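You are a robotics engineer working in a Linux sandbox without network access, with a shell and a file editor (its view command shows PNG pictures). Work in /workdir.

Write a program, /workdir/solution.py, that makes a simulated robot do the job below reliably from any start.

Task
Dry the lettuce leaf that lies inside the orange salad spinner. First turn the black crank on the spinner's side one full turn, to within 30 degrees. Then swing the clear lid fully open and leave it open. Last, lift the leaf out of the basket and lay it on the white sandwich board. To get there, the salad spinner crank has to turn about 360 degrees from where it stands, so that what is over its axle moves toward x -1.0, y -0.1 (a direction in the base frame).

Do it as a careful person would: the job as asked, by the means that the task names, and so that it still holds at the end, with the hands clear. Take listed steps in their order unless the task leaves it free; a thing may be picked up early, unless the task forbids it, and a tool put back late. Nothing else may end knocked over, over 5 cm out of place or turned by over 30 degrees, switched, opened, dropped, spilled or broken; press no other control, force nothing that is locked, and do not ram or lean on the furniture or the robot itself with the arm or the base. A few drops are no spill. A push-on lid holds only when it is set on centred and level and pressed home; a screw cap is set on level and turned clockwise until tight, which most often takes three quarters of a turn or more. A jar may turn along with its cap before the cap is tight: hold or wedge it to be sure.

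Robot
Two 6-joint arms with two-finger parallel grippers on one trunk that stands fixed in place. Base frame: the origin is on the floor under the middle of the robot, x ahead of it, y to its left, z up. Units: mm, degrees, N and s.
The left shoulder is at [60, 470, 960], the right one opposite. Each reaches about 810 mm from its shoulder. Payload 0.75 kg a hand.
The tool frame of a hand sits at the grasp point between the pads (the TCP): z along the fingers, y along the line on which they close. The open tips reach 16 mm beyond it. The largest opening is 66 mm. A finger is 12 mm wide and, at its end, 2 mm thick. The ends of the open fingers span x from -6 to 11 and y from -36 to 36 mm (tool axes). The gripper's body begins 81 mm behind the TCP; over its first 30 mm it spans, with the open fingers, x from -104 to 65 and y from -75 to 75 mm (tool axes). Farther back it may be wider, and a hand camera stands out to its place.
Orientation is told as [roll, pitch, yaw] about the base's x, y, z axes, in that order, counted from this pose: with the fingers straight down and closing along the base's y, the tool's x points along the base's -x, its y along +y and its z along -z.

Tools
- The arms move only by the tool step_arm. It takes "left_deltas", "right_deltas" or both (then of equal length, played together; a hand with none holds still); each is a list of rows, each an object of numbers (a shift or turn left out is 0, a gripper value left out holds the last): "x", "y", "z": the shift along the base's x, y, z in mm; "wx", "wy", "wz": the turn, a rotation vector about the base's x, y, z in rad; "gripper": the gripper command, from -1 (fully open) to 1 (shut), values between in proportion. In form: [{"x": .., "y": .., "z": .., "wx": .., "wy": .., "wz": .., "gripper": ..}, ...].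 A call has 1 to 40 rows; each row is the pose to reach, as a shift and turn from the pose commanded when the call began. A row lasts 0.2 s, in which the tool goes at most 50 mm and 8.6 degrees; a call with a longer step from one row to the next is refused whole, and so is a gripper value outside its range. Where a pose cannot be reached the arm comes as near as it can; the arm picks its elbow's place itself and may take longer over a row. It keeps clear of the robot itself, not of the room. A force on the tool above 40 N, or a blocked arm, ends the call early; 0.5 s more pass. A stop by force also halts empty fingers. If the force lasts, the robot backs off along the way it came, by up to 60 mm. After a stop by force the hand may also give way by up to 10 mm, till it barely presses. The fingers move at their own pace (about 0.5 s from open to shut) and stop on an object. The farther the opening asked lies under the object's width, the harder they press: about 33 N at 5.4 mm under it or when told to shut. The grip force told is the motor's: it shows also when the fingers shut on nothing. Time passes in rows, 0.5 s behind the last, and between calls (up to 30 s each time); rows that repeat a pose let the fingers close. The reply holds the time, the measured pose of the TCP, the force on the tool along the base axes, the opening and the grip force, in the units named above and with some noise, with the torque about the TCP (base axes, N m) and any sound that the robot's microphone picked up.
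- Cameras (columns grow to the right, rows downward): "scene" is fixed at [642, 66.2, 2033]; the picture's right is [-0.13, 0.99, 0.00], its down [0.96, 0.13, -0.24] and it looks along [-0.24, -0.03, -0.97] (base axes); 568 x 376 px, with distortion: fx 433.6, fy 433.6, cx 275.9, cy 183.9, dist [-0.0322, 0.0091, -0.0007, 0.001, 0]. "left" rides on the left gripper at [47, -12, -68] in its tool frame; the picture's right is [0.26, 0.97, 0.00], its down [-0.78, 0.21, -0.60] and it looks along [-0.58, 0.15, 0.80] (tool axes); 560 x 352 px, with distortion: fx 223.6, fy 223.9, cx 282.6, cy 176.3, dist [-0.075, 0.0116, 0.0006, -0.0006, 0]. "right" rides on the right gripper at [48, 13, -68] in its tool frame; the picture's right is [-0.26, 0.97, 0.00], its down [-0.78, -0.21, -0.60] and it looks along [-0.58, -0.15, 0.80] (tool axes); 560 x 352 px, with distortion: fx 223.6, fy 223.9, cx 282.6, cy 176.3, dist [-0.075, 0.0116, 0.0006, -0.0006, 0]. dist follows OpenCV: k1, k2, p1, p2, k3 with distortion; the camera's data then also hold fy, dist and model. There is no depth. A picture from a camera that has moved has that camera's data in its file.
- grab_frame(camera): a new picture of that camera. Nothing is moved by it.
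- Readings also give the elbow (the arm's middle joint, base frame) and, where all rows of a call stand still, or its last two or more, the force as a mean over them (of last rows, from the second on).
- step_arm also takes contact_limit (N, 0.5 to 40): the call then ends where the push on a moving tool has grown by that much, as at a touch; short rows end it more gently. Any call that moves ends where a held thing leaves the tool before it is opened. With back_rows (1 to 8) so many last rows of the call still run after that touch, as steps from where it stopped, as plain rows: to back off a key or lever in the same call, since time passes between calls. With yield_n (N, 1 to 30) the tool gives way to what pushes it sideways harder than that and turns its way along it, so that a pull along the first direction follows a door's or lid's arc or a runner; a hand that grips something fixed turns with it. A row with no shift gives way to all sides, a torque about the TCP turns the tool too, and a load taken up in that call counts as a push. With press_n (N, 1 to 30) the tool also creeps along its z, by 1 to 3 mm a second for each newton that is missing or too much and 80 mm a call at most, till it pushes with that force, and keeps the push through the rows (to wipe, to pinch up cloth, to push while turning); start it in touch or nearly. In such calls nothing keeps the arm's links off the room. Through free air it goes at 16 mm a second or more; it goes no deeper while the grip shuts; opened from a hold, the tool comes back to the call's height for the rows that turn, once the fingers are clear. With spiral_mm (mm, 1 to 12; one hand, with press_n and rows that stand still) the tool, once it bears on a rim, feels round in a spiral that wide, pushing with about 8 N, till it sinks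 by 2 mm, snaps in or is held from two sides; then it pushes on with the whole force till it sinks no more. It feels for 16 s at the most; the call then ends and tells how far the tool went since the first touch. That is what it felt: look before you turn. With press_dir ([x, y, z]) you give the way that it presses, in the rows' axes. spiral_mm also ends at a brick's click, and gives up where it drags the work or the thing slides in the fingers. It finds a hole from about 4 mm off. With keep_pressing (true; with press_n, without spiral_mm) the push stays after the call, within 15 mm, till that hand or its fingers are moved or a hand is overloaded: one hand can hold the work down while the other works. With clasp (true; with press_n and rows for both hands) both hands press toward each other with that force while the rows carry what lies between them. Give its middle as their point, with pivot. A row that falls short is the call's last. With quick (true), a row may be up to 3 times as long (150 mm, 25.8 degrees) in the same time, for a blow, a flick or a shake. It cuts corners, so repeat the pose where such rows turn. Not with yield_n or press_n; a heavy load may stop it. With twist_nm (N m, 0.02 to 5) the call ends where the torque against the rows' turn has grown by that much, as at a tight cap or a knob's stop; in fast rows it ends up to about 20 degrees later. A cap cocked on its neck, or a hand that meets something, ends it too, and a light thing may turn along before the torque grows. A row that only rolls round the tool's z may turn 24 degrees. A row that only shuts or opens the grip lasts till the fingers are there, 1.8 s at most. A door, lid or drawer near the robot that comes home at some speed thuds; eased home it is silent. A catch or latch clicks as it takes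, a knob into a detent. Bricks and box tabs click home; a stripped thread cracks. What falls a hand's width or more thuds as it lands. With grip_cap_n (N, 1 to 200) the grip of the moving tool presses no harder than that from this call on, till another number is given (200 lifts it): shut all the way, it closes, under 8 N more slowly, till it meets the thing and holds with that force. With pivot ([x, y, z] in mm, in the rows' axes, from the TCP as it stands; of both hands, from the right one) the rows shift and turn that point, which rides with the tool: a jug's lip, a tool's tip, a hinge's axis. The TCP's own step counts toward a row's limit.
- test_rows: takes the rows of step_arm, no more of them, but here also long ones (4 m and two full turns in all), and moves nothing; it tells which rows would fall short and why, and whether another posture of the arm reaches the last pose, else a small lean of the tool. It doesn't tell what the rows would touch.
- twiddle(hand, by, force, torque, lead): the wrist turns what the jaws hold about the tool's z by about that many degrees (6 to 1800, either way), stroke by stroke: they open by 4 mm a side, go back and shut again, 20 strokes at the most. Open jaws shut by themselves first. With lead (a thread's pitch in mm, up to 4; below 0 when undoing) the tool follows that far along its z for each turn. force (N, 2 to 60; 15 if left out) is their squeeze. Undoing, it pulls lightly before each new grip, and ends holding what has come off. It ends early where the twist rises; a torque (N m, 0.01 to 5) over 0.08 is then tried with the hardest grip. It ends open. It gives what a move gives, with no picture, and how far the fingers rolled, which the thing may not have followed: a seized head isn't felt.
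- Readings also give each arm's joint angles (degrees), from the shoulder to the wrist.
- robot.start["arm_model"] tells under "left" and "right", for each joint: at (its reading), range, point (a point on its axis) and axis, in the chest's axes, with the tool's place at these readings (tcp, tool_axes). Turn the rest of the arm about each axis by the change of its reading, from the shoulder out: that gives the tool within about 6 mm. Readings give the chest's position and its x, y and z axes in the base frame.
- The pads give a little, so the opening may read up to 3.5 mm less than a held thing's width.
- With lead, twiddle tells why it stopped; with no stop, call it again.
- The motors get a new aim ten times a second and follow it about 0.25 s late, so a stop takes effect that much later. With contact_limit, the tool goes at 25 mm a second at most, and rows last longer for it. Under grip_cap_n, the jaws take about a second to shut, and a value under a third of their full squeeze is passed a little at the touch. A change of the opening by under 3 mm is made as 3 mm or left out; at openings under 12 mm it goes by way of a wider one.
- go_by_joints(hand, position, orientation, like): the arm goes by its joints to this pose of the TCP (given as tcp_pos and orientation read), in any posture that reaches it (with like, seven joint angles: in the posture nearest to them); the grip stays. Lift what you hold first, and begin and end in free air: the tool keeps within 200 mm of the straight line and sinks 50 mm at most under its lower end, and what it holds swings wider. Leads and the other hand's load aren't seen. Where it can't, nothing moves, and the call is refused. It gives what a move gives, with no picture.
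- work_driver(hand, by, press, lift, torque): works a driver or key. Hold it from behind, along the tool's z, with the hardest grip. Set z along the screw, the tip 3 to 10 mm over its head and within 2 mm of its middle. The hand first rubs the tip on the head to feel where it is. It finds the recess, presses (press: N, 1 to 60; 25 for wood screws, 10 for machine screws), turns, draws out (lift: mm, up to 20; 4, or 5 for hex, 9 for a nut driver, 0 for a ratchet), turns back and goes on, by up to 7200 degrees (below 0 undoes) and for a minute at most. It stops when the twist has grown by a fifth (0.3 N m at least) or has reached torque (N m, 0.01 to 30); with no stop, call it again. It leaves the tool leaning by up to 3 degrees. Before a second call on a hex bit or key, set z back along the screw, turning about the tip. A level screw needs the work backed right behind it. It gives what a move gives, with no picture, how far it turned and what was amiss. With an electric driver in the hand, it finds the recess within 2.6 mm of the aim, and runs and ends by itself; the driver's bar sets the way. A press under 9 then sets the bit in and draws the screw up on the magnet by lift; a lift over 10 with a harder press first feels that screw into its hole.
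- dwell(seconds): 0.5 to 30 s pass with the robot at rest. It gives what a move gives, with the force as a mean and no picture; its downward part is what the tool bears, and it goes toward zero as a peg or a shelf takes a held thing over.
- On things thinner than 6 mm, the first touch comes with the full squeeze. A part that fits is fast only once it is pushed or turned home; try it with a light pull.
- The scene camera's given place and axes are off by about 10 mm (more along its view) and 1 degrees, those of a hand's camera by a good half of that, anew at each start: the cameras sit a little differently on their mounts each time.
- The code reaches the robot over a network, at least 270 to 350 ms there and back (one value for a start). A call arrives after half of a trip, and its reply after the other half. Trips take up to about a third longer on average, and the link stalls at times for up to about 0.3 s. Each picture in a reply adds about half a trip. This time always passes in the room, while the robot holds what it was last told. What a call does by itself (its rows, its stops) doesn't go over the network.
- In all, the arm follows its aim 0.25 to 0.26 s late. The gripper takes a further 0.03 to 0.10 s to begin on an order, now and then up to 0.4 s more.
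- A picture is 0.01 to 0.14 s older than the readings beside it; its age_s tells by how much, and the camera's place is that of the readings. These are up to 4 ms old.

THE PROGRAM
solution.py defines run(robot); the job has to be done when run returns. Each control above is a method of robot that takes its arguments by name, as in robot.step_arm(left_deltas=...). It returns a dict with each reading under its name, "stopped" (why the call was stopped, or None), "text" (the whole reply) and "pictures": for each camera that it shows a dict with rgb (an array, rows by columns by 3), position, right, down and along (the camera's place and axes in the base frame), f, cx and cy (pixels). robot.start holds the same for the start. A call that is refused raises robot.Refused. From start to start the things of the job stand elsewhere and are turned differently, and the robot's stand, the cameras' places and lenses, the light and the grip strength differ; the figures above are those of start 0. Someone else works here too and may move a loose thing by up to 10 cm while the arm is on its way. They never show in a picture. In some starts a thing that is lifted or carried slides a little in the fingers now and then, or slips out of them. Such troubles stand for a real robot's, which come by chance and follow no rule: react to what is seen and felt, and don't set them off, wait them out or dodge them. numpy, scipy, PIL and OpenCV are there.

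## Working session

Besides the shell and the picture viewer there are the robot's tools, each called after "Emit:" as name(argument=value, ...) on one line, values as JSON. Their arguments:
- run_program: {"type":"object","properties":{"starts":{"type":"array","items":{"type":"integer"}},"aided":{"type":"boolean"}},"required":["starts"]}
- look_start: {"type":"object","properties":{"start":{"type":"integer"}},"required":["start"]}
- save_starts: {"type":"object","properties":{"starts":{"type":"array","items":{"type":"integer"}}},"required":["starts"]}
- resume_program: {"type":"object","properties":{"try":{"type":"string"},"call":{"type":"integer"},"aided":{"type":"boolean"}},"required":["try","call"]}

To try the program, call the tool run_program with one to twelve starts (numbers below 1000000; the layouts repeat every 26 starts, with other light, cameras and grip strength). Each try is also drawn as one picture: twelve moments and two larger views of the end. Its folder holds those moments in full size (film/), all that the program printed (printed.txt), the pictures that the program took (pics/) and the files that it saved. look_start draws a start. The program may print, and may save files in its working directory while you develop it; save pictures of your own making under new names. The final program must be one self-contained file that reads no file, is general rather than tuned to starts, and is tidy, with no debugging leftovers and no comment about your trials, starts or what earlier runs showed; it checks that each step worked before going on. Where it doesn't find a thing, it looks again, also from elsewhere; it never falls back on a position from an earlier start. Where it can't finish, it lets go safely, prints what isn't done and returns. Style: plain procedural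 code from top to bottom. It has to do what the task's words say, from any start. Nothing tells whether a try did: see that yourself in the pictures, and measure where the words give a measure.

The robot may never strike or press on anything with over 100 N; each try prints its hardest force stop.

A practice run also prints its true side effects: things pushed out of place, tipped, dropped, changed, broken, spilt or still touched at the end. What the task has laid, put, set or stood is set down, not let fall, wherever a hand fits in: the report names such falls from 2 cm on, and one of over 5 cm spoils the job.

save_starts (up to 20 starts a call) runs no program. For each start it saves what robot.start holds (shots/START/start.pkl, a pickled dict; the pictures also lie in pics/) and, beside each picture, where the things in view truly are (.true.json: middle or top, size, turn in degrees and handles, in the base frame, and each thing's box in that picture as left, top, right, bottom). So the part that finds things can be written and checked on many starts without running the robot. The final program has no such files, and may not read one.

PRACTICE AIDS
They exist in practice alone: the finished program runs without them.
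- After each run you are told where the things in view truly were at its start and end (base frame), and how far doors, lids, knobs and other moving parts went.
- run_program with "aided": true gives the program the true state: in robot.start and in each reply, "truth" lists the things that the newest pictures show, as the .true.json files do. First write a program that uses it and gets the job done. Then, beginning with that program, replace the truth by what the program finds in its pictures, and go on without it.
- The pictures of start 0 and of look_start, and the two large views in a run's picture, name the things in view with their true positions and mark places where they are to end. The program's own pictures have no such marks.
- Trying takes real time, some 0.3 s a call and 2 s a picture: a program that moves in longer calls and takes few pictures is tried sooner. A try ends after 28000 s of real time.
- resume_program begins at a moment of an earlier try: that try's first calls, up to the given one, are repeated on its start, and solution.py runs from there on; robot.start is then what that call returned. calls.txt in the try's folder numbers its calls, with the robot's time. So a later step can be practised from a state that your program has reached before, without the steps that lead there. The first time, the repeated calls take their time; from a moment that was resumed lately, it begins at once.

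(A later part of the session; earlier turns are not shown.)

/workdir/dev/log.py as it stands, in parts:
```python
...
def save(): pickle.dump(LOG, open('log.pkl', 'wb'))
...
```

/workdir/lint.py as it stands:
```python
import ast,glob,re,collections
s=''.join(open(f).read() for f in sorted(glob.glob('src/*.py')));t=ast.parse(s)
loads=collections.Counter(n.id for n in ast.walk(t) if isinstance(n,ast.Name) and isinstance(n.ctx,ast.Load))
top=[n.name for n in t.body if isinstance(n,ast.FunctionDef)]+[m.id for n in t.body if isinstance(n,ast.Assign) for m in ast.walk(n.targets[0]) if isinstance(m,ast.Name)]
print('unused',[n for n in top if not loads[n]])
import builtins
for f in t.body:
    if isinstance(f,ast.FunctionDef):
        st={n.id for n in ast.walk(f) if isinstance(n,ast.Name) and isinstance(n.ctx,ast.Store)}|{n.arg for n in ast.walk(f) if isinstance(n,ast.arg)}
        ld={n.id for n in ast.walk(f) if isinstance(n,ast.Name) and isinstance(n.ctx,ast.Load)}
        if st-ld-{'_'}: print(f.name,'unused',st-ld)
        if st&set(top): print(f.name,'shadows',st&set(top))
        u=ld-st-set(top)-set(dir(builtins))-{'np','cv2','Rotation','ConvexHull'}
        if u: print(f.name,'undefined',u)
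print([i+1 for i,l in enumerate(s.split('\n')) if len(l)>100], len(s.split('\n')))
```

```bash
cd /workdir && ls runs/042_start222/pics/*.png | tail -22; ls runs/042_start222/film; python3 - <<'E'
import glob
from PIL import Image, ImageDraw
fs=sorted(glob.glob('runs/042_start222/pics/*.png'))
fs=[f for f in fs if int(f.split('/')[-1][:3])>=135][:12]
W,H=560,376
im=Image.new('RGB',(W*3,H*4))
for i,f in enumerate(fs):
    p=Image.open(f); ImageDraw.Draw(p).text((4,4),f.split('/')[-1],fill=(255,255,0))
    im.paste(p,((i%3)*W,(i//3)*H))
im.save('m.png')
E
```

```text
runs/042_start222/pics/104_left.png
runs/042_start222/pics/108_left.png
runs/042_start222/pics/111_left.png
runs/042_start222/pics/121_scene.png
runs/042_start222/pics/129_scene.png
runs/042_start222/pics/131_scene.png
runs/042_start222/pics/132_right.png
runs/042_start222/pics/134_scene.png
runs/042_start222/pics/136_scene.png
runs/042_start222/pics/137_right.png
runs/042_start222/pics/140_right.png
runs/042_start222/pics/142_right.png
runs/042_start222/pics/145_right.png
runs/042_start222/pics/149_right.png
runs/042_start222/pics/159_scene.png
runs/042_start222/pics/162_scene.png
runs/042_start222/pics/163_right.png
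runs/042_start222/pics/166_right.png
runs/042_start222/pics/168_right.png
runs/042_start222/pics/176_scene.png
runs/042_start222/pics/182_scene.png
runs/042_start222/pics/183_scene.png
00_0s.png
01_21s.png
02_48s.png
03_74s.png
04_100s.png
05_121s.png
06_160s.png
07_193s.png
08_234s.png
09_251s.png
10_311s.png
11_324s.png
```

View /workdir/m.png

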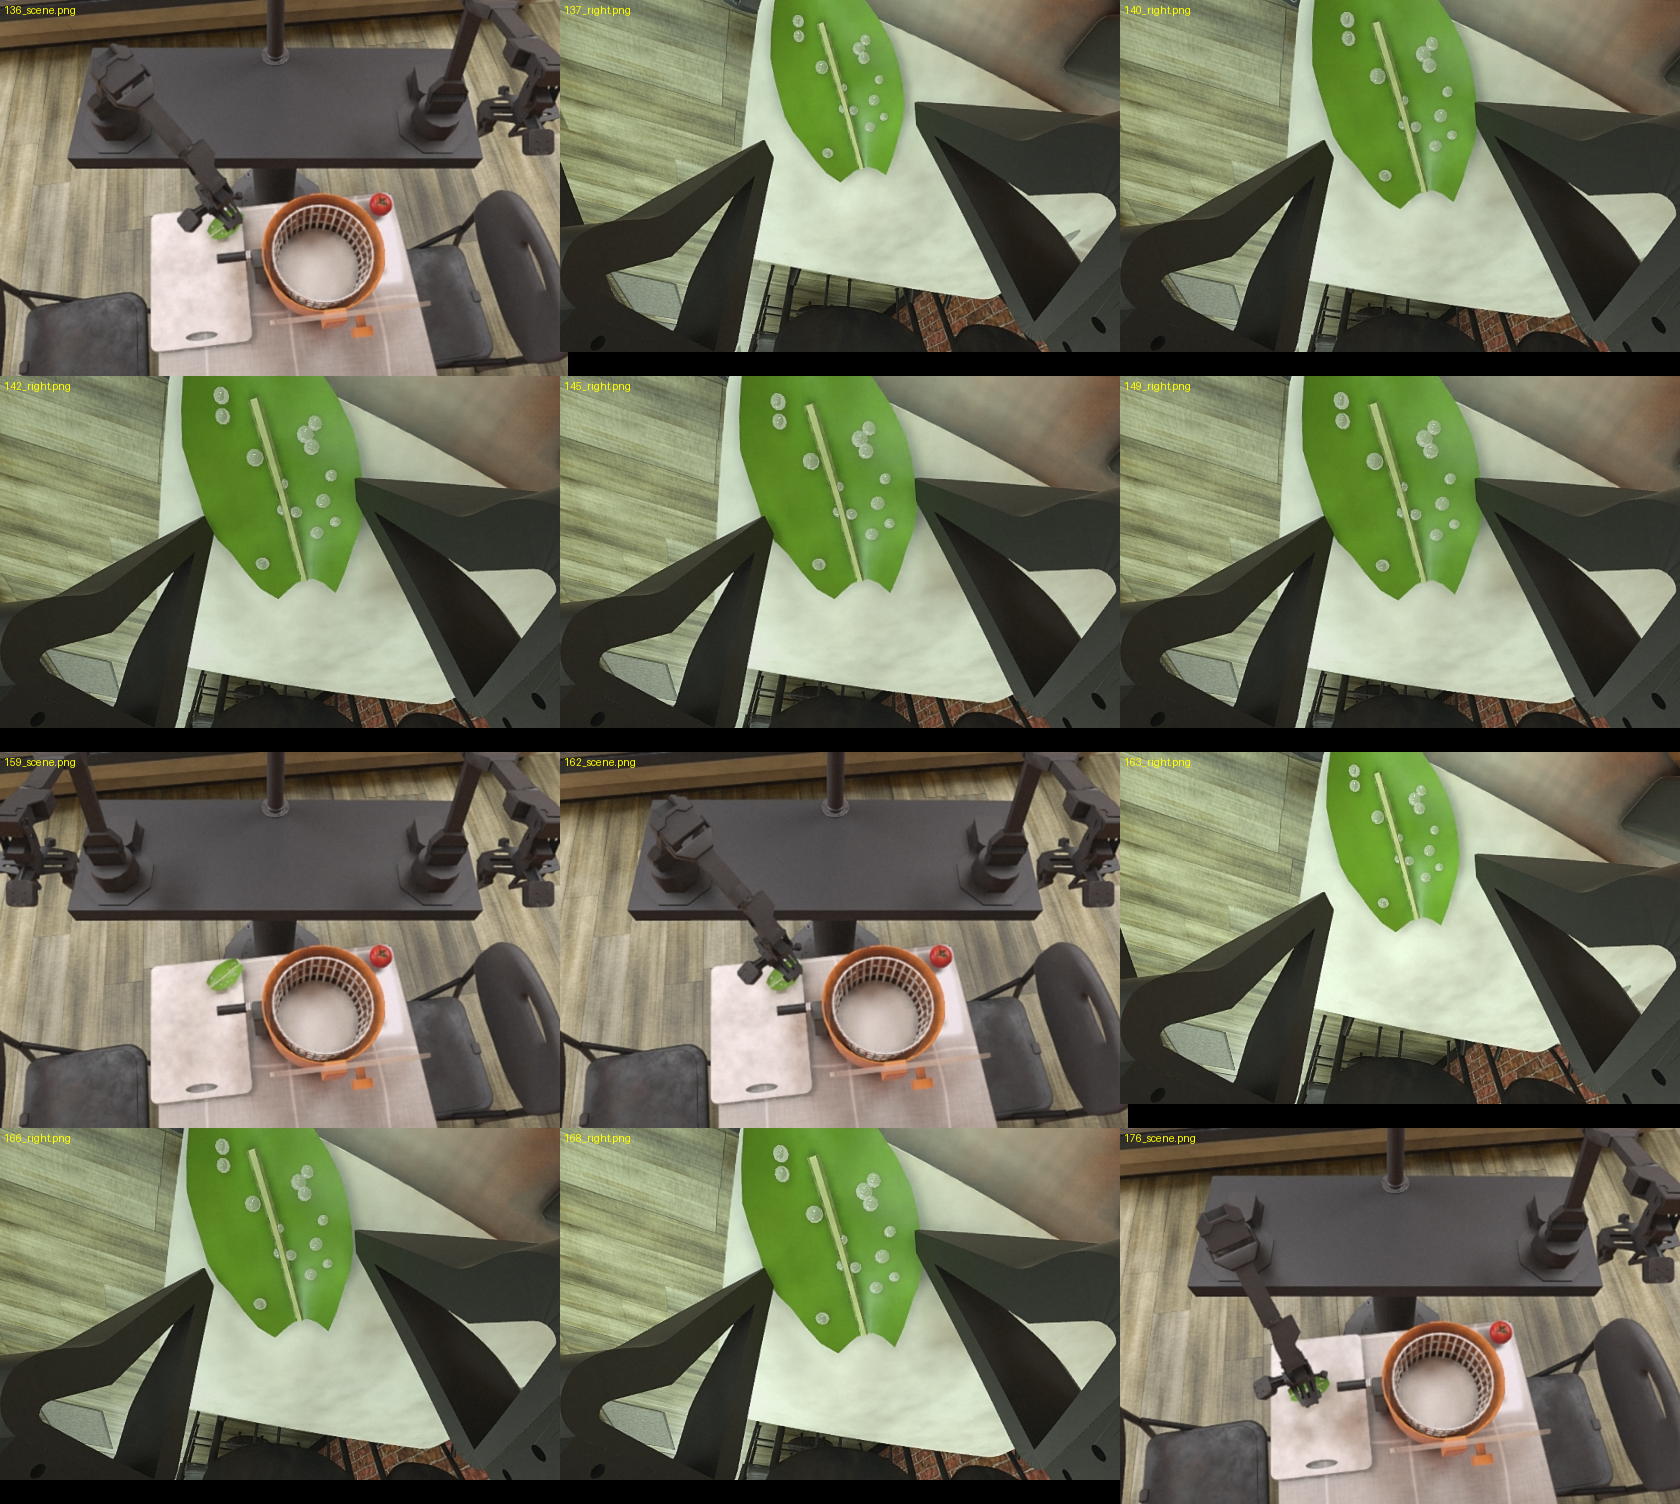

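Emit:
run_program(starts=[225,226,227,228,229,230,231,232,233,234,235,236], aided=false)

```text
start 225: the program ran to its end; ended at 230 s after 103 calls; force stops 0; side effects: none; picture: runs/043_start225/film.png
truly, at the start (base frame, mm): salad spinner crank middle [437.0, -312.0, 946.0], turned to -0.0 degrees (shut 0.0, open 360.0); salad spinner lid middle [458.0, -104.0, 938.0], turned to -0.0 degrees (shut 0.0, open 100.0); lettuce leaf middle [455.0, -159.0, 788.0], turned -7.0 degrees; board top [403.0, -425.0, 769.0], turned -7.0 degrees; sandwich board middle [403.0, -425.0, 763.0], turned -7.0 degrees
truly, at the end (base frame, mm): salad spinner crank middle [437.0, -312.0, 946.0], turned to 358.9 degrees (shut 0.0, open 360.0); salad spinner lid middle [643.0, -127.0, 1102.0], turned to 99.3 degrees (shut 0.0, open 100.0); lettuce leaf middle [375.0, -446.0, 776.0], turned -68.0 degrees; board top [403.0, -425.0, 769.0], turned -7.0 degrees; sandwich board middle [403.0, -425.0, 763.0], turned -7.0 degrees
truly, parts that move: salad spinner crank turns from 0 (shut) to 360 (open) degrees: -0 at the start, -0 to 358.9 on the way, 358.9 at the end; salad spinner lid turns from 0 (shut) to 100 (open) degrees: -0 at the start, -0 to 99.3 on the way, 99.3 at the end; salad spinner basket turns from 0 (shut) to 360 (open) degrees: -0 at the start, -0 to 1794.7 on the way, 1794.6 at the end
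Done.

start 226: the program ran to its end; ended at 249 s after 112 calls; force stops 0; side effects: none; picture: runs/043_start226/film.png
truly, at the start (base frame, mm): salad spinner crank middle [494.0, -15.0, 928.0], turned to -0.0 degrees (shut 0.0, open 360.0); salad spinner lid middle [477.0, 193.0, 920.0], turned to -0.0 degrees (shut 0.0, open 100.0); lettuce leaf middle [484.0, 138.0, 770.0], turned 4.0 degrees; board top [482.0, -133.0, 751.0], turned 4.0 degrees; tomato middle [306.0, 392.0, 765.0], turned 4.0 degrees
truly, at the end (base frame, mm): salad spinner crank middle [493.0, -16.0, 928.0], turned to 360.8 degrees (shut 0.0, open 360.0); salad spinner lid middle [662.0, 205.0, 1085.0], turned to 99.0 degrees (shut 0.0, open 100.0); lettuce leaf middle [405.0, -111.0, 758.0], turned 35.0 degrees; board top [482.0, -133.0, 751.0], turned 4.0 degrees; tomato middle [306.0, 392.0, 765.0], turned 4.0 degrees
truly, parts that move: salad spinner crank turns from 0 (shut) to 360 (open) degrees: -0 at the start, -0 to 360.9 on the way, 360.8 at the end; salad spinner lid turns from 0 (shut) to 100 (open) degrees: -0 at the start, -0 to 99 on the way, 99 at the end; salad spinner basket turns from 0 (shut) to 360 (open) degrees: -0 at the start, -0 to 1804.5 on the way, 1804 at the end
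Done.

start 227: the program ran to its end; ended at 328 s after 151 calls; force stops 0; side effects: none; picture: runs/043_start227/film.png
truly, at the start (base frame, mm): salad spinner crank middle [490.0, -27.0, 944.0], turned to -0.0 degrees (shut 0.0, open 360.0); salad spinner lid middle [464.0, 180.0, 936.0], turned to -0.0 degrees (shut 0.0, open 100.0); lettuce leaf middle [473.0, 126.0, 786.0], turned 6.0 degrees; board top [482.0, -145.0, 767.0], turned 6.0 degrees; tomato middle [285.0, 372.0, 781.0], turned 6.0 degrees
truly, at the end (base frame, mm): salad spinner crank middle [490.0, -27.0, 944.0], turned to 359.3 degrees (shut 0.0, open 360.0); salad spinner lid middle [651.0, 200.0, 1101.0], turned to 100.0 degrees (shut 0.0, open 100.0); lettuce leaf middle [435.0, -157.0, 774.0], turned 15.0 degrees; board top [482.0, -145.0, 767.0], turned 6.0 degrees; tomato middle [285.0, 372.0, 781.0], turned 6.0 degrees
truly, parts that move: salad spinner crank turns from 0 (shut) to 360 (open) degrees: -0 at the start, -0 to 359.3 on the way, 359.3 at the end; salad spinner lid turns from 0 (shut) to 100 (open) degrees: -0 at the start, -0 to 100 on the way, 100 at the end; salad spinner basket turns from 0 (shut) to 360 (open) degrees: -0 at the start, -0 to 1796.6 on the way, 1796.4 at the end
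Done.

start 228: the program ran to its end; ended at 249 s after 114 calls; force stops 0; side effects: none; picture: runs/043_start228/film.png
truly, at the start (base frame, mm): salad spinner crank middle [486.0, -30.0, 937.0], turned to -0.0 degrees (shut 0.0, open 360.0); salad spinner lid middle [463.0, 178.0, 929.0], turned to -0.0 degrees (shut 0.0, open 100.0); lettuce leaf middle [471.0, 124.0, 779.0], turned 5.0 degrees; board top [477.0, -147.0, 760.0], turned 5.0 degrees; tomato middle [286.0, 372.0, 774.0], turned 5.0 degrees
truly, at the end (base frame, mm): salad spinner crank middle [485.0, -30.0, 937.0], turned to 360.7 degrees (shut 0.0, open 360.0); salad spinner lid middle [646.0, 195.0, 1094.0], turned to 98.6 degrees (shut 0.0, open 100.0); lettuce leaf middle [389.0, -118.0, 767.0], turned 22.0 degrees; board top [477.0, -147.0, 760.0], turned 5.0 degrees; tomato middle [286.0, 372.0, 774.0], turned 5.0 degrees
truly, parts that move: salad spinner crank turns from 0 (shut) to 360 (open) degrees: -0 at the start, -0.1 to 360.7 on the way, 360.7 at the end; salad spinner lid turns from 0 (shut) to 100 (open) degrees: -0 at the start, -0 to 98.6 on the way, 98.6 at the end; salad spinner basket turns from 0 (shut) to 360 (open) degrees: -0 at the start, -0.4 to 1803.7 on the way, 1803.7 at the end
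Done.

start 229: the program ran to its end; ended at 299 s after 141 calls; force stops 0; side effects: none; picture: runs/043_start229/film.png
truly, at the start (base frame, mm): salad spinner crank middle [492.0, -52.0, 934.0], turned to -0.0 degrees (shut 0.0, open 360.0); salad spinner lid middle [484.0, 157.0, 926.0], turned to -0.0 degrees (shut 0.0, open 100.0); lettuce leaf middle [489.0, 102.0, 776.0], turned 1.0 degrees; board top [475.0, -168.0, 757.0], turned 1.0 degrees; tomato middle [323.0, 363.0, 771.0], turned 1.0 degrees
truly, at the end (base frame, mm): salad spinner crank middle [490.0, -54.0, 934.0], turned to 359.8 degrees (shut 0.0, open 360.0); salad spinner lid middle [672.0, 158.0, 1091.0], turned to 99.9 degrees (shut 0.0, open 100.0); lettuce leaf middle [425.0, -180.0, 764.0], turned 9.0 degrees; board top [475.0, -168.0, 757.0], turned 1.0 degrees; tomato middle [323.0, 363.0, 771.0], turned 1.0 degrees
truly, parts that move: salad spinner crank turns from 0 (shut) to 360 (open) degrees: -0 at the start, -0 to 359.8 on the way, 359.8 at the end; salad spinner lid turns from 0 (shut) to 100 (open) degrees: -0 at the start, -0 to 99.9 on the way, 99.9 at the end; salad spinner basket turns from 0 (shut) to 360 (open) degrees: -0 at the start, -0 to 1798.9 on the way, 1798.9 at the end
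Done.

start 230: the program ran to its end; ended at 253 s after 114 calls; force stops 0; side effects: none; picture: runs/043_start230/film.png
truly, at the start (base frame, mm): salad spinner crank middle [469.0, -5.0, 936.0], turned to -0.0 degrees (shut 0.0, open 360.0); salad spinner lid middle [447.0, 203.0, 928.0], turned to -0.0 degrees (shut 0.0, open 100.0); lettuce leaf middle [455.0, 149.0, 778.0], turned 5.0 degrees; board top [459.0, -122.0, 759.0], turned 5.0 degrees; tomato middle [272.0, 398.0, 773.0], turned 5.0 degrees
truly, at the end (base frame, mm): salad spinner crank middle [468.0, -5.0, 936.0], turned to 360.1 degrees (shut 0.0, open 360.0); salad spinner lid middle [631.0, 218.0, 1093.0], turned to 98.8 degrees (shut 0.0, open 100.0); lettuce leaf middle [381.0, -100.0, 766.0], turned 35.0 degrees; board top [459.0, -122.0, 759.0], turned 5.0 degrees; tomato middle [272.0, 398.0, 773.0], turned 5.0 degrees
truly, parts that move: salad spinner crank turns from 0 (shut) to 360 (open) degrees: -0 at the start, -0 to 360.2 on the way, 360.1 at the end; salad spinner lid turns from 0 (shut) to 100 (open) degrees: -0 at the start, -0 to 98.8 on the way, 98.8 at the end; salad spinner basket turns from 0 (shut) to 360 (open) degrees: -0 at the start, -0.1 to 1800.8 on the way, 1800.3 at the end
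Done.

start 231: the program ran to its end; ended at 250 s after 112 calls; force stops 0; side effects: none; picture: runs/043_start231/film.png
truly, at the start (base frame, mm): salad spinner crank middle [480.0, 146.0, 943.0], turned to -0.0 degrees (shut 0.0, open 360.0); salad spinner lid middle [464.0, 355.0, 934.0], turned to -0.0 degrees (shut 0.0, open 100.0); lettuce leaf middle [471.0, 300.0, 785.0], turned 3.0 degrees; board top [467.0, 29.0, 766.0], turned 3.0 degrees; tomato middle [295.0, 555.0, 780.0], turned 3.0 degrees; salad spinner basket middle [467.0, 355.0, 811.0], turned to -0.0 degrees (shut 0.0, open 360.0); salad spinner middle [481.0, 343.0, 849.0], turned -87.0 degrees
truly, at the end (base frame, mm): salad spinner crank middle [479.0, 146.0, 943.0], turned to 358.2 degrees (shut 0.0, open 360.0); salad spinner lid middle [647.0, 363.0, 1100.0], turned to 98.4 degrees (shut 0.0, open 100.0); lettuce leaf middle [396.0, -5.0, 773.0], turned -4.0 degrees; board top [467.0, 29.0, 766.0], turned 3.0 degrees; tomato middle [295.0, 555.0, 780.0], turned 3.0 degrees; salad spinner basket middle [467.0, 354.0, 811.0], turned to 1791.0 degrees (shut 0.0, open 360.0); salad spinner middle [480.0, 343.0, 849.0], turned -87.0 degrees
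truly, parts that move: salad spinner crank turns from 0 (shut) to 360 (open) degrees: -0 at the start, -0.1 to 358.3 on the way, 358.2 at the end; salad spinner lid turns from 0 (shut) to 100 (open) degrees: -0 at the start, -0 to 98.4 on the way, 98.4 at the end; salad spinner basket turns from 0 (shut) to 360 (open) degrees: -0 at the start, -0.3 to 1791.7 on the way, 1791 at the end
Done.

start 232: the program ran to its end; ended at 251 s after 110 calls; force stops 0; side effects: none; picture: runs/043_start232/film.png
truly, at the start (base frame, mm): salad spinner crank middle [523.0, 57.0, 937.0], turned to -0.0 degrees (shut 0.0, open 360.0); salad spinner lid middle [526.0, 265.0, 928.0], turned to -0.0 degrees (shut 0.0, open 100.0); lettuce leaf middle [528.0, 211.0, 779.0], turned -2.0 degrees; board top [499.0, -59.0, 760.0], turned -2.0 degrees; tomato middle [376.0, 480.0, 774.0], turned -2.0 degrees
truly, at the end (base frame, mm): salad spinner crank middle [522.0, 56.0, 937.0], turned to 359.6 degrees (shut 0.0, open 360.0); salad spinner lid middle [712.0, 258.0, 1093.0], turned to 99.1 degrees (shut 0.0, open 100.0); lettuce leaf middle [444.0, -50.0, 767.0], turned 37.0 degrees; board top [499.0, -59.0, 760.0], turned -2.0 degrees; tomato middle [376.0, 480.0, 774.0], turned -2.0 degrees
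truly, parts that move: salad spinner crank turns from 0 (shut) to 360 (open) degrees: -0 at the start, -0 to 359.7 on the way, 359.6 at the end; salad spinner lid turns from 0 (shut) to 100 (open) degrees: -0 at the start, -0 to 99.1 on the way, 99.1 at the end; salad spinner basket turns from 0 (shut) to 360 (open) degrees: -0 at the start, -0 to 1798.5 on the way, 1798.2 at the end
Done.

start 233: the program ran to its end; ended at 256 s after 120 calls; force stops 0; side effects: none; picture: runs/043_start233/film.png
truly, at the start (base frame, mm): salad spinner crank middle [502.0, -21.0, 929.0], turned to -0.0 degrees (shut 0.0, open 360.0); salad spinner lid middle [503.0, 188.0, 920.0], turned to -0.0 degrees (shut 0.0, open 100.0); lettuce leaf middle [505.0, 133.0, 771.0], turned -1.0 degrees; board top [480.0, -137.0, 752.0], turned -1.0 degrees; tomato middle [350.0, 400.0, 766.0], turned -1.0 degrees
truly, at the end (base frame, mm): salad spinner crank middle [502.0, -22.0, 929.0], turned to 359.2 degrees (shut 0.0, open 360.0); salad spinner lid middle [690.0, 183.0, 1085.0], turned to 99.6 degrees (shut 0.0, open 100.0); lettuce leaf middle [403.0, -110.0, 759.0], turned 30.0 degrees; board top [480.0, -137.0, 752.0], turned -1.0 degrees; tomato middle [350.0, 400.0, 766.0], turned -1.0 degrees
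truly, parts that move: salad spinner crank turns from 0 (shut) to 360 (open) degrees: -0 at the start, -0 to 359.2 on the way, 359.2 at the end; salad spinner lid turns from 0 (shut) to 100 (open) degrees: -0 at the start, -0 to 99.6 on the way, 99.6 at the end; salad spinner basket turns from 0 (shut) to 360 (open) degrees: -0 at the start, -0 to 1796.2 on the way, 1796 at the end
Done.

start 234: the program ran to its end; ended at 257 s after 123 calls; force stops 0; side effects: none; picture: runs/043_start234/film.png
truly, at the start (base frame, mm): salad spinner crank middle [470.0, 92.0, 946.0], turned to -0.0 degrees (shut 0.0, open 360.0); salad spinner lid middle [446.0, 300.0, 938.0], turned to -0.0 degrees (shut 0.0, open 100.0); lettuce leaf middle [455.0, 245.0, 788.0], turned 6.0 degrees; board top [503.0, -30.0, 769.0], turned 7.0 degrees; tomato middle [269.0, 493.0, 783.0], turned 6.0 degrees; salad spinner basket middle [449.0, 300.0, 814.0], turned to -0.0 degrees (shut 0.0, open 360.0); salad spinner middle [463.0, 289.0, 852.0], turned -84.0 degrees
truly, at the end (base frame, mm): salad spinner crank middle [470.0, 91.0, 946.0], turned to 360.4 degrees (shut 0.0, open 360.0); salad spinner lid middle [630.0, 317.0, 1103.0], turned to 98.7 degrees (shut 0.0, open 100.0); lettuce leaf middle [439.0, -9.0, 776.0], turned 87.0 degrees; board top [503.0, -30.0, 769.0], turned 7.0 degrees; tomato middle [269.0, 493.0, 783.0], turned 6.0 degrees; salad spinner basket middle [449.0, 299.0, 814.0], turned to 1802.0 degrees (shut 0.0, open 360.0); salad spinner middle [463.0, 288.0, 852.0], turned -84.0 degrees
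truly, parts that move: salad spinner crank turns from 0 (shut) to 360 (open) degrees: -0 at the start, -0.1 to 360.5 on the way, 360.4 at the end; salad spinner lid turns from 0 (shut) to 100 (open) degrees: -0 at the start, -0 to 98.7 on the way, 98.7 at the end; salad spinner basket turns from 0 (shut) to 360 (open) degrees: -0 at the start, -0.5 to 1802.3 on the way, 1802 at the end
Done.

start 235: the program ran to its end; ended at 238 s after 112 calls; force stops 0; side effects: none; picture: runs/043_start235/film.png
truly, at the start (base frame, mm): salad spinner crank middle [499.0, 84.0, 938.0], turned to -0.0 degrees (shut 0.0, open 360.0); salad spinner lid middle [510.0, 292.0, 930.0], turned to -0.0 degrees (shut 0.0, open 100.0); lettuce leaf middle [510.0, 237.0, 780.0], turned -4.0 degrees; board top [483.0, -36.0, 761.0], turned -4.0 degrees; tomato middle [368.0, 512.0, 775.0], turned -4.0 degrees; salad spinner basket middle [513.0, 292.0, 806.0], turned to -0.0 degrees (shut 0.0, open 360.0)
truly, at the end (base frame, mm): salad spinner crank middle [497.0, 82.0, 938.0], turned to 358.1 degrees (shut 0.0, open 360.0); salad spinner lid middle [695.0, 275.0, 1095.0], turned to 99.0 degrees (shut 0.0, open 100.0); lettuce leaf middle [435.0, -37.0, 768.0], turned 51.0 degrees; board top [483.0, -36.0, 761.0], turned -4.0 degrees; tomato middle [368.0, 512.0, 775.0], turned -4.0 degrees; salad spinner basket middle [513.0, 291.0, 806.0], turned to 1790.7 degrees (shut 0.0, open 360.0)
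truly, parts that move: salad spinner crank turns from 0 (shut) to 360 (open) degrees: -0 at the start, -0 to 358.2 on the way, 358.1 at the end; salad spinner lid turns from 0 (shut) to 100 (open) degrees: -0 at the start, -0 to 99 on the way, 99 at the end; salad spinner basket turns from 0 (shut) to 360 (open) degrees: -0 at the start, -0 to 1790.8 on the way, 1790.7 at the end
Done.

start 236: the program ran to its end; ended at 258 s after 114 calls; force stops 1, the hardest at 40 N; side effects: none; picture: runs/043_start236/film.png
truly, at the start (base frame, mm): salad spinner crank middle [480.0, 91.0, 932.0], turned to -0.0 degrees (shut 0.0, open 360.0); salad spinner lid middle [487.0, 299.0, 924.0], turned to -0.0 degrees (shut 0.0, open 100.0); lettuce leaf middle [487.0, 245.0, 774.0], turned -3.0 degrees; board top [476.0, -21.0, 755.0], turned 177.0 degrees; tomato middle [340.0, 516.0, 769.0], turned -3.0 degrees; salad spinner basket middle [490.0, 299.0, 800.0], turned to -0.0 degrees (shut 0.0, open 360.0); salad spinner middle [502.0, 286.0, 838.0], turned -93.0 degrees
truly, at the end (base frame, mm): salad spinner crank middle [480.0, 89.0, 932.0], turned to 357.2 degrees (shut 0.0, open 360.0); salad spinner lid middle [671.0, 287.0, 1089.0], turned to 98.5 degrees (shut 0.0, open 100.0); lettuce leaf middle [439.0, -13.0, 762.0], turned 62.0 degrees; board top [476.0, -21.0, 755.0], turned 177.0 degrees; tomato middle [340.0, 516.0, 769.0], turned -3.0 degrees; salad spinner basket middle [490.0, 298.0, 800.0], turned to 1786.0 degrees (shut 0.0, open 360.0)
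truly, parts that move: salad spinner crank turns from 0 (shut) to 360 (open) degrees: -0 at the start, -0 to 357.4 on the way, 357.2 at the end; salad spinner lid turns from 0 (shut) to 100 (open) degrees: -0 at the start, -0 to 98.5 on the way, 98.5 at the end; salad spinner basket turns from 0 (shut) to 360 (open) degrees: -0 at the start, -0 to 1787.1 on the way, 1786 at the end
Done.
```

View /workdir/runs/043_start236/film.png

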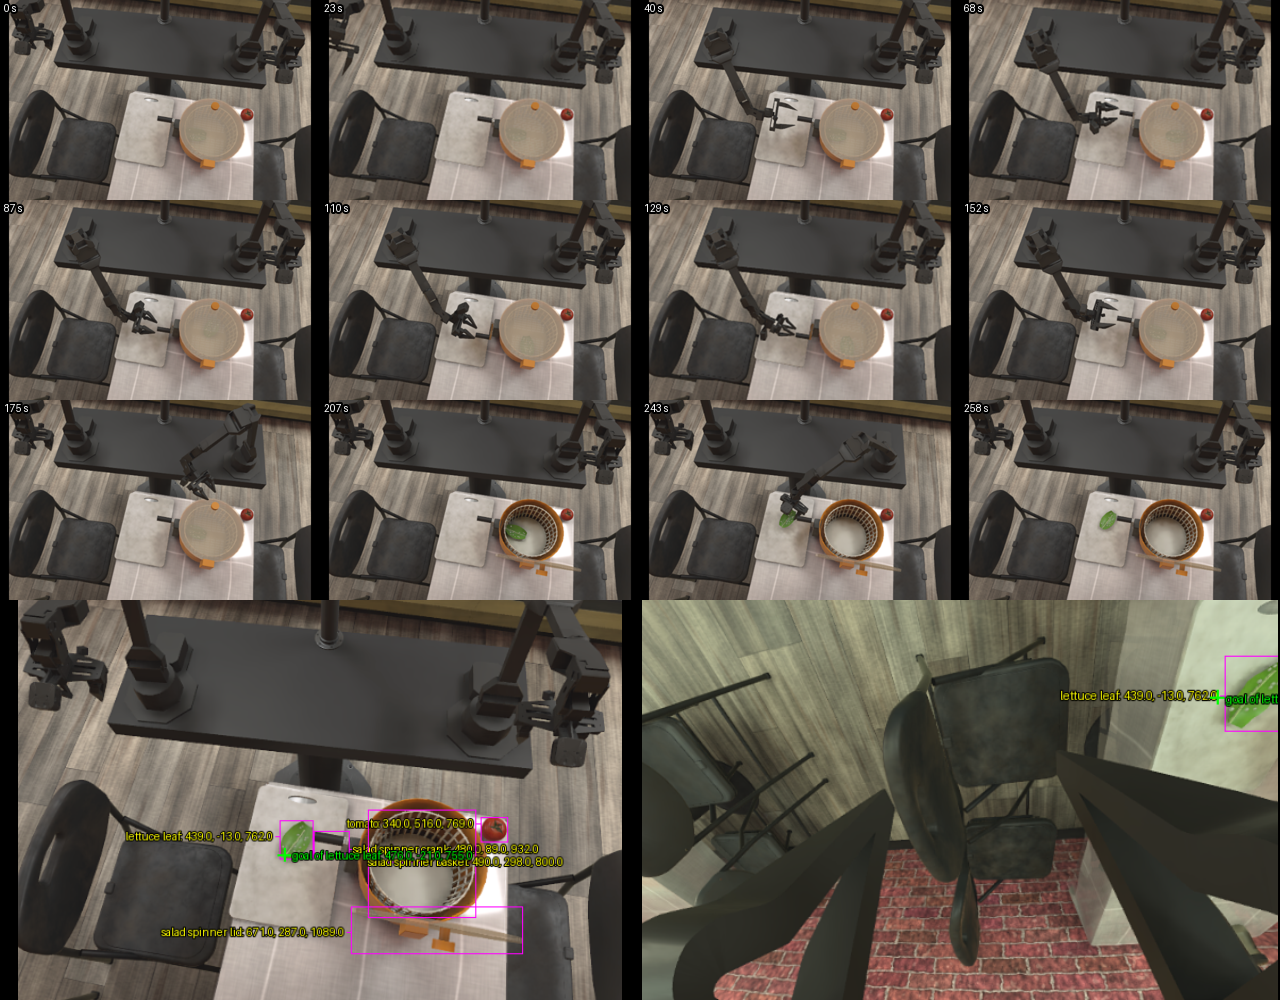

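```bash
cd /workdir && cat runs/043_start236/printed.txt; paste runs/043_start236/calls.txt runs/043_start227/calls.txt | column -t -s$'\t' | cut -c1-100
```

```text
Done.bash: column: command not found
```

```bash
cd /workdir && python3 - <<'E'
import glob
for d in sorted(glob.glob('runs/04[23]_start*')):
    L=[l.split() for l in open(d+'/calls.txt') if l[0].isdigit()]
    print(d[-3:], ''.join('.' if l[3]=='grab_frame' else 'S' for l in L))
L=[l.split() for l in open('runs/043_start236/calls.txt') if l[0].isdigit()]
print(' '.join(f"{l[0]}:{l[1]}{'' if l[3]=='step_arm' else 'g'}" for l in L))
L=[l.split() for l in open('runs/043_start227/calls.txt') if l[0].isdigit()]
print(' '.join(f"{l[0]}:{l[1]}{'' if l[3]=='step_arm' else 'g'}" for l in L))
import numpy as np
D={213:(508,-178,12,575,-151,174),214:(465,-49,53,518,-56,-4),215:(413,-84,51,479,-132,177),216:(492,-248,47,494,-229,-174),217:(481,-2,71,490,2,-7),218:(429,-493,7,451,-470,-1),219:(373,-912,-7,459,-907,0),220:(512,-931,73,526,-928,1),221:(395,-451,-65,423,-430,-5),222:(463,-231,24,494,-211,6),223:(416,-85,36,467,-93,0),224:(391,9,6,460,35,4),
225:(375,-446,-68,403,-425,-7),226:(405,-111,35,482,-133,4),227:(435,-157,15,482,-145,6),228:(389,-118,22,477,-147,5),229:(425,-180,9,475,-168,1),230:(381,-100,35,459,-122,5),231:(396,-5,-4,467,29,3),232:(444,-50,37,499,-59,-2),233:(403,-110,30,480,-137,-1),234:(439,-9,87,503,-30,7),235:(435,-37,51,483,-36,-4),236:(439,-13,62,476,-21,177)}
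R=lambda a:np.array([[np.cos(np.radians(a)),-np.sin(np.radians(a))],[np.sin(np.radians(a)),np.cos(np.radians(a))]])
out={}
for k,(x,y,a,bx,by,b) in D.items():
    c=np.array([(i*55,j*36) for i in(-1,1) for j in(-1,1)])@R(a).T+[x,y]
    out[k]=int(([190,130]-abs((c-[bx,by])@R(b))).min())
print(out)
E
cmp solution.py runs/043_start236/solution.py && echo same
```

```text
213 .S.S.SS.S.SS..S..S.SSSSS..S..S.SSSSS..S..S.SSSSS..S..S.SSSSS..SS..S..S..S..SS.S.SS.SSS.S..SS.S.SSSSSS.SSSSS.S..S.S..SS.S.SSSSSS.SSSSS..
214 .S.S.SSS.S.SS..S..S.SSSSS..S..S.SSSSS..S..S.SSSSS..S..S.SSSSS..SS..S..S..S..SS.S.SS.SS.SS..SS.S.SS.SSSSSSS.SSSSS..
215 .S.S.SS.S.SS..S..S.SSSSS..S..S.SSSSS..S..S.SSSSS..S..S.SSSSS..SS..S..S..S..SS.S.SS.SSSS.S..SS.S.SSSSSS.SSSSS..
216 .S.S.SS.S.SS..S..S.SSSSS..S..S.SSSSS..S..S.SSSSS..SS..S..S..S..SS.S.SS.SSS.S..SS.S.SS.SS.SSSSSS.SSSSS.S..S.S..SS.S.SSSSSSS.SSSSS..
217 .S.S.SS.S.SS..S..S.SSSSS..S..S.SSSSS..SS..S..S.SSSSS..S..S.SSSSS..S..S..S..S..SS.S.SS.SSS.S.S..SS.S.SSSSSS.SSSSS..
218 .S.S.SS.S.SS..S..S.SSSSS..S..S.SSSSS..S..S.SSSSS..S..SS..S..S..SS.S.SS.S.SS..SS.S.SS.SS.SSSSSS.SSSSS..
219 .S.S.SS.S.SS..S..S.SSSSS..S..S.SSSSS..S..S.SSSSS..S..S.SSSSS..S..S.SSSSS..S..S..S..S..SS.S.SS.SS.S..SS.S.SS.SS.SSSSSS.SSSSS..
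220 .S.S.SS.S.S.SS..S..S.SSSSS..S..S.SSSSS..S..S.SSSSS..S..S.SSSSS..S..S.SSSSS..S..S.SSSSS..S..S..S..S..SS.S.SS.SS.SS.SS..SS.S.SS.SSSSSS.SSSSSSS..
221 .S.S.SS.S.SS..S..S.SSSSS..S..S.SSSSS..S..S.SSSSS..S..SS..S..S..SS.S.SS.S.S..SS.S.SSSSSS.SSSSS..
222 .S.S.SSSS.S.SSS..S..S.SSSSS..S..S.SSSSS..SS..S.SSSSS..SSS..S..S..S..SS.S.SS.SSS.S..SS.S.SS.SS.SSSSSSS.SSSSSS.S..S.S..SS.S.SS.SS.SSSSSSSS.SS..SS.S.SSSSSS.SSSSS..
223 .S.S.SS.S.SS..S..S.SSSSS..S..S.SSSSS..S..S.SSSSS..S..S.SSSSS..SS..S..S..S..SS.S.SS.SS.SS..SS.S.SS.SS.SSSSSSS.SSSSSS..
224 .S.S.SS.S.SS..S..S.SSSSS..SSS..SS..S.SSSSS..S..S.SSSSS..SSS..S.SSSSS..SS..SS..S..S..SS.S.SS.SS.S.S..SS.S.SS.SS.SSSSSS.SSSSS..
225 .S.S.SS.S.SS..S..S.SSSSS..S..S.SSSSS..S..S.SSSSS..S..SS..S..S..SS.S.SS.SSSS.SS..SS.S.SS.SSSSSS.SSSSSS..
226 .S.S.SS.S.SSS..SS..S.SSSSS..S..S.SSSSS..S..S.SSSSS..S..S.SSSSS..SSS..S..S..S..SS.S.SS.SS.SS..SS.S.SSSSSS.SSSSS..
227 .S.S.SS.S.SSS..SS..S.SSSSS..S..S.SSSSS..S..S.SSSSS..S..S.SSSSS..SS..S..S..S..SS.S.SS.SSS.S.SS..SS.S.SSSSSS.SSSSS.SS..S.S..SS.SSS.S..SS.S.SSSSSS.SSSSS..
228 .S.S.SS.S.SS..S..S.SSSSS..S..S.SSSSS..S..S.SSSSS..S..S.SSSSS..SS..S..S..S..SS.S.SS.S.SS..SS.S.SS.SS.SSSSSS.SSSSS..
229 .S.S.SS.S.SSS..S..S.SSSSS..SS..S.SSSSS..S..S.SSSSS..S..S.SSSSS..SS..S..S..S..SS.S.SS.SS.SS..SS.S.SSSSSS.SSSSS.SS..SS.SS..SS.S.SSSSSSS.SSSSS..
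230 .S.S.SS.S.SS..S..S.SSSSS..SS..S.SSSSS..SS..S.SSSSS..SS..S.SSSSS..SSS..SS..S..S..SS.S.SS.SSS.S..SS.S.SSSSSS.SSSSS..
231 .S.S.SS.S.SS..S..S.SSSSS..SS..S..S.SSSSS..S..S.SSSSS..S..S.SSSSS..S..S..S..S..SS.S.SS.SS.S..SS.S.SSSSSS.SSSSSS..
232 .S.S.SS.S.SS..S..S.SSSSS..S..S.SSSSS..S..S.SSSSS..S..S.SSSSS..SS..S..S..S..SS.S.SS.SSS.SS..SS.S.SSSSSS.SSSSS..
233 .S.S.SSS.S.SSSSS..SS..S.SSSSS..S..S.SSSSS..SS..S.SSSSS..S..S.SSSSS..SSS..S..S..S..SS.S.SS.SS.SS..SS.S.SS.SSSSSSS.SSSSS..
234 .S.S.SS.S.SSSS..SS..S.SSSSS..SS..S.SSSSS..S..S.SSSSS..S..S.SSSSS..SSS..SS..S..S..SS.S.SS.SS.SS..SS.S.SS.SS.SSSSSS.S.SSSSS..
235 .S.S.SS.S.SS..S..S.SSSSS..SS..S.SSSSS..SS..S.SSSSS..S..S.SSSSS..SS..S..S..S..SS.S.SS.SS.SSS..SS.S.SSSSSS.SSSSS..
236 .S.S.SS.S.SS..S..S.SSSSS..S..S.SSSSS..S..S.SSSSS..SSS..SS..S.SSSSS..SSS..S..S..S..SS.S.SS.S.S..SS.S.SSSSSS.SSSSS..
1:0.2g 2:6.8 3:7.2g 4:11.0 5:11.3g 6:14.9 7:18.9 8:19.3g 9:23.1 10:23.4g 11:26.8 12:32.7 13:33.1g 14:33.8g 15:39.4 16:39.7g 17:40.4g 18:42.9 19:43.3g 20:44.7 21:48.6 22:56.1 23:57.7 24:59.6 25:60.0g 26:60.6g 27:67.6 28:68.0g 29:68.7g 30:71.5 31:71.8g 32:73.3 33:77.3 34:83.2 35:84.5 36:86.2 37:86.5g 38:87.2g 39:91.2 40:91.6g 41:92.3g 42:95.0 43:95.4g 44:96.9 45:100.9 46:105.6 47:107.4 48:109.2 49:109.6g 50:110.3g 51:115.9 52:117.0 53:118.0 54:118.4g 55:119.1g 56:129.2 57:130.3 58:130.6g 59:131.3g 60:133.8 61:134.2g 62:135.6 63:139.7 64:148.1 65:149.3 66:151.2 67:151.5g 68:152.2g 69:160.7 70:161.9 71:163.8 72:164.1g 73:164.8g 74:171.1 75:171.5g 76:172.2g 77:174.3 78:174.6g 79:175.3g 80:177.4 81:177.8g 82:178.5g 83:180.7 84:183.2 85:183.6g 86:191.4 87:191.8g 88:197.7 89:199.6 90:199.9g 91:206.3 92:206.7g 93:213.0 94:213.3g 95:214.1g 96:215.5 97:219.4 98:219.7g 99:222.1 100:222.5g 101:225.0 102:226.5 103:228.0 104:230.0 105:234.7 106:243.0 107:243.3g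 108:245.8 109:247.1 110:248.7 111:250.7 112:256.2 113:256.6g 114:257.7g
1:0.2g 2:6.8 3:7.2g 4:10.9 5:11.2g 6:14.5 7:18.6 8:18.9g 9:22.7 10:23.1g 11:26.4 12:32.3 13:33.4 14:33.7g 15:34.4g 16:43.3 17:44.4 18:44.7g 19:45.4g 20:48.4 21:48.7g 22:50.5 23:54.6 24:62.7 25:65.3 26:66.9 27:67.2g 28:67.9g 29:73.3 30:73.6g 31:74.3g 32:77.0 33:77.4g 34:78.8 35:82.7 36:89.8 37:91.0 38:92.9 39:93.2g 40:93.9g 41:102.8 42:103.1g 43:103.8g 44:106.4 45:106.8g 46:108.2 47:112.3 48:117.7 49:119.4 50:121.3 51:121.6g 52:122.4g 53:125.8 54:126.2g 55:126.8g 56:129.3 57:129.6g 58:131.1 59:135.0 60:140.2 61:141.9 62:143.8 63:144.1g 64:144.9g 65:153.7 66:156.2 67:156.5g 68:157.2g 69:163.2 70:163.6g 71:164.2g 72:166.3 73:166.6g 74:167.3g 75:169.4 76:169.8g 77:170.4g 78:172.7 79:175.1 80:175.4g 81:183.6 82:183.9g 83:189.9 84:191.7 85:192.1g 86:193.9 87:194.9 88:199.2 89:199.5g 90:202.9 91:203.3g 92:207.8 93:208.8 94:209.2g 95:210.1g 96:211.5 97:215.3 98:215.7g 99:218.2 100:218.6g 101:220.9 102:222.4 103:224.6 104:226.6 105:231.4 106:239.6 107:240.0g 108:242.5 109:243.5 110:245.2 111:246.8 112:252.1 113:252.5g 114:257.9 115:258.9 116:259.2g 117:259.9g 118:263.9 119:264.3g 120:270.2 121:270.5g 122:271.4g 123:273.1 124:274.5 125:274.9g 126:276.4 127:278.0 128:282.1 129:282.4g 130:289.9 131:290.2g 132:291.2g 133:292.5 134:294.0 135:294.4g 136:296.5 137:296.8g 138:299.4 139:300.8 140:302.9 141:305.0 142:306.6 143:314.8 144:315.1g 145:317.6 146:319.0 147:320.6 148:322.5 149:326.4 150:326.7g 151:328.0g
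{213: 44, 214: 60, 215: 19, 216: 48, 217: 63, 218: 63, 219: 45, 220: 63, 221: 41, 222: 62, 223: 60, 224: 63, 225: 40, 226: 43, 227: 78, 228: 41, 229: 75, 230: 42, 231: 57, 232: 60, 233: 45, 234: 40, 235: 59, 236: 58}
same
```

```bash
cd /workdir && cp solution.py final_solution.py && cat > solution.py <<'E'
def run(robot):
    print(robot.start["stopped"], robot.start["right_force"], robot.start["right_opening"])
E
```

```text
(no output)
```

Emit:
resume_program(try="043_start236", call=46)

```text
start 236: the program ran to its end; ended at 106 s after 0 calls; force stops 1, the hardest at 40 N; side effects: spinner crank is still touched; leaf was dragged, not carried; picture: runs/044_start236/film.png
truly, at the start (base frame, mm): salad spinner crank middle [480.0, 91.0, 932.0], turned to -0.0 degrees (shut 0.0, open 360.0); salad spinner lid middle [487.0, 299.0, 924.0], turned to -0.0 degrees (shut 0.0, open 100.0); lettuce leaf middle [487.0, 245.0, 774.0], turned -3.0 degrees; board top [476.0, -21.0, 755.0], turned 177.0 degrees; tomato middle [340.0, 516.0, 769.0], turned -3.0 degrees; salad spinner basket middle [490.0, 299.0, 800.0], turned to -0.0 degrees (shut 0.0, open 360.0); salad spinner middle [502.0, 286.0, 838.0], turned -93.0 degrees
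truly, at the end (base frame, mm): salad spinner crank middle [526.0, 88.0, 847.0], turned to 236.2 degrees (shut 0.0, open 360.0); salad spinner lid middle [487.0, 299.0, 924.0], turned to -0.0 degrees (shut 0.0, open 100.0); lettuce leaf middle [544.0, 307.0, 774.0], turned 98.0 degrees; board top [476.0, -21.0, 755.0], turned 177.0 degrees; sandwich board middle [476.0, -21.0, 750.0], turned 177.0 degrees; salad spinner middle [502.0, 286.0, 838.0], turned -93.0 degrees; salad spinner basket middle [490.0, 299.0, 800.0], turned to 1181.1 degrees (shut 0.0, open 360.0); tomato middle [340.0, 516.0, 769.0], turned -3.0 degrees
truly, parts that move: salad spinner crank turns from 0 (shut) to 360 (open) degrees: -0 at the start, -0 to 236.3 on the way, 236.2 at the end; salad spinner lid turns from 0 (shut) to 100 (open) degrees: -0 at the start, -0 to -0 on the way, -0 at the end; salad spinner basket turns from 0 (shut) to 360 (open) degrees: -0 at the start, -0 to 1181.3 on the way, 1181.1 at the end
stopped in row 19 (right hand): the force on the tool passed its limit at 40 N (the readings are from after the stop); the commanded pose is now the measured one [-10.9, -6.0, 2.5] 22.8
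```

```bash
cd /workdir && mv final_solution.py solution.py && cmp solution.py runs/043_start236/solution.py && echo restored && python3 lint.py && grep -nE "open\(|pickle|truth|import " solution.py
```

```text
restored
unused ['run']
[] 1651
8:import cv2
9:import numpy as np
10:from scipy.spatial import ConvexHull
11:from scipy.spatial.transform import Rotation
1294:def keep_lid_open(job):
```

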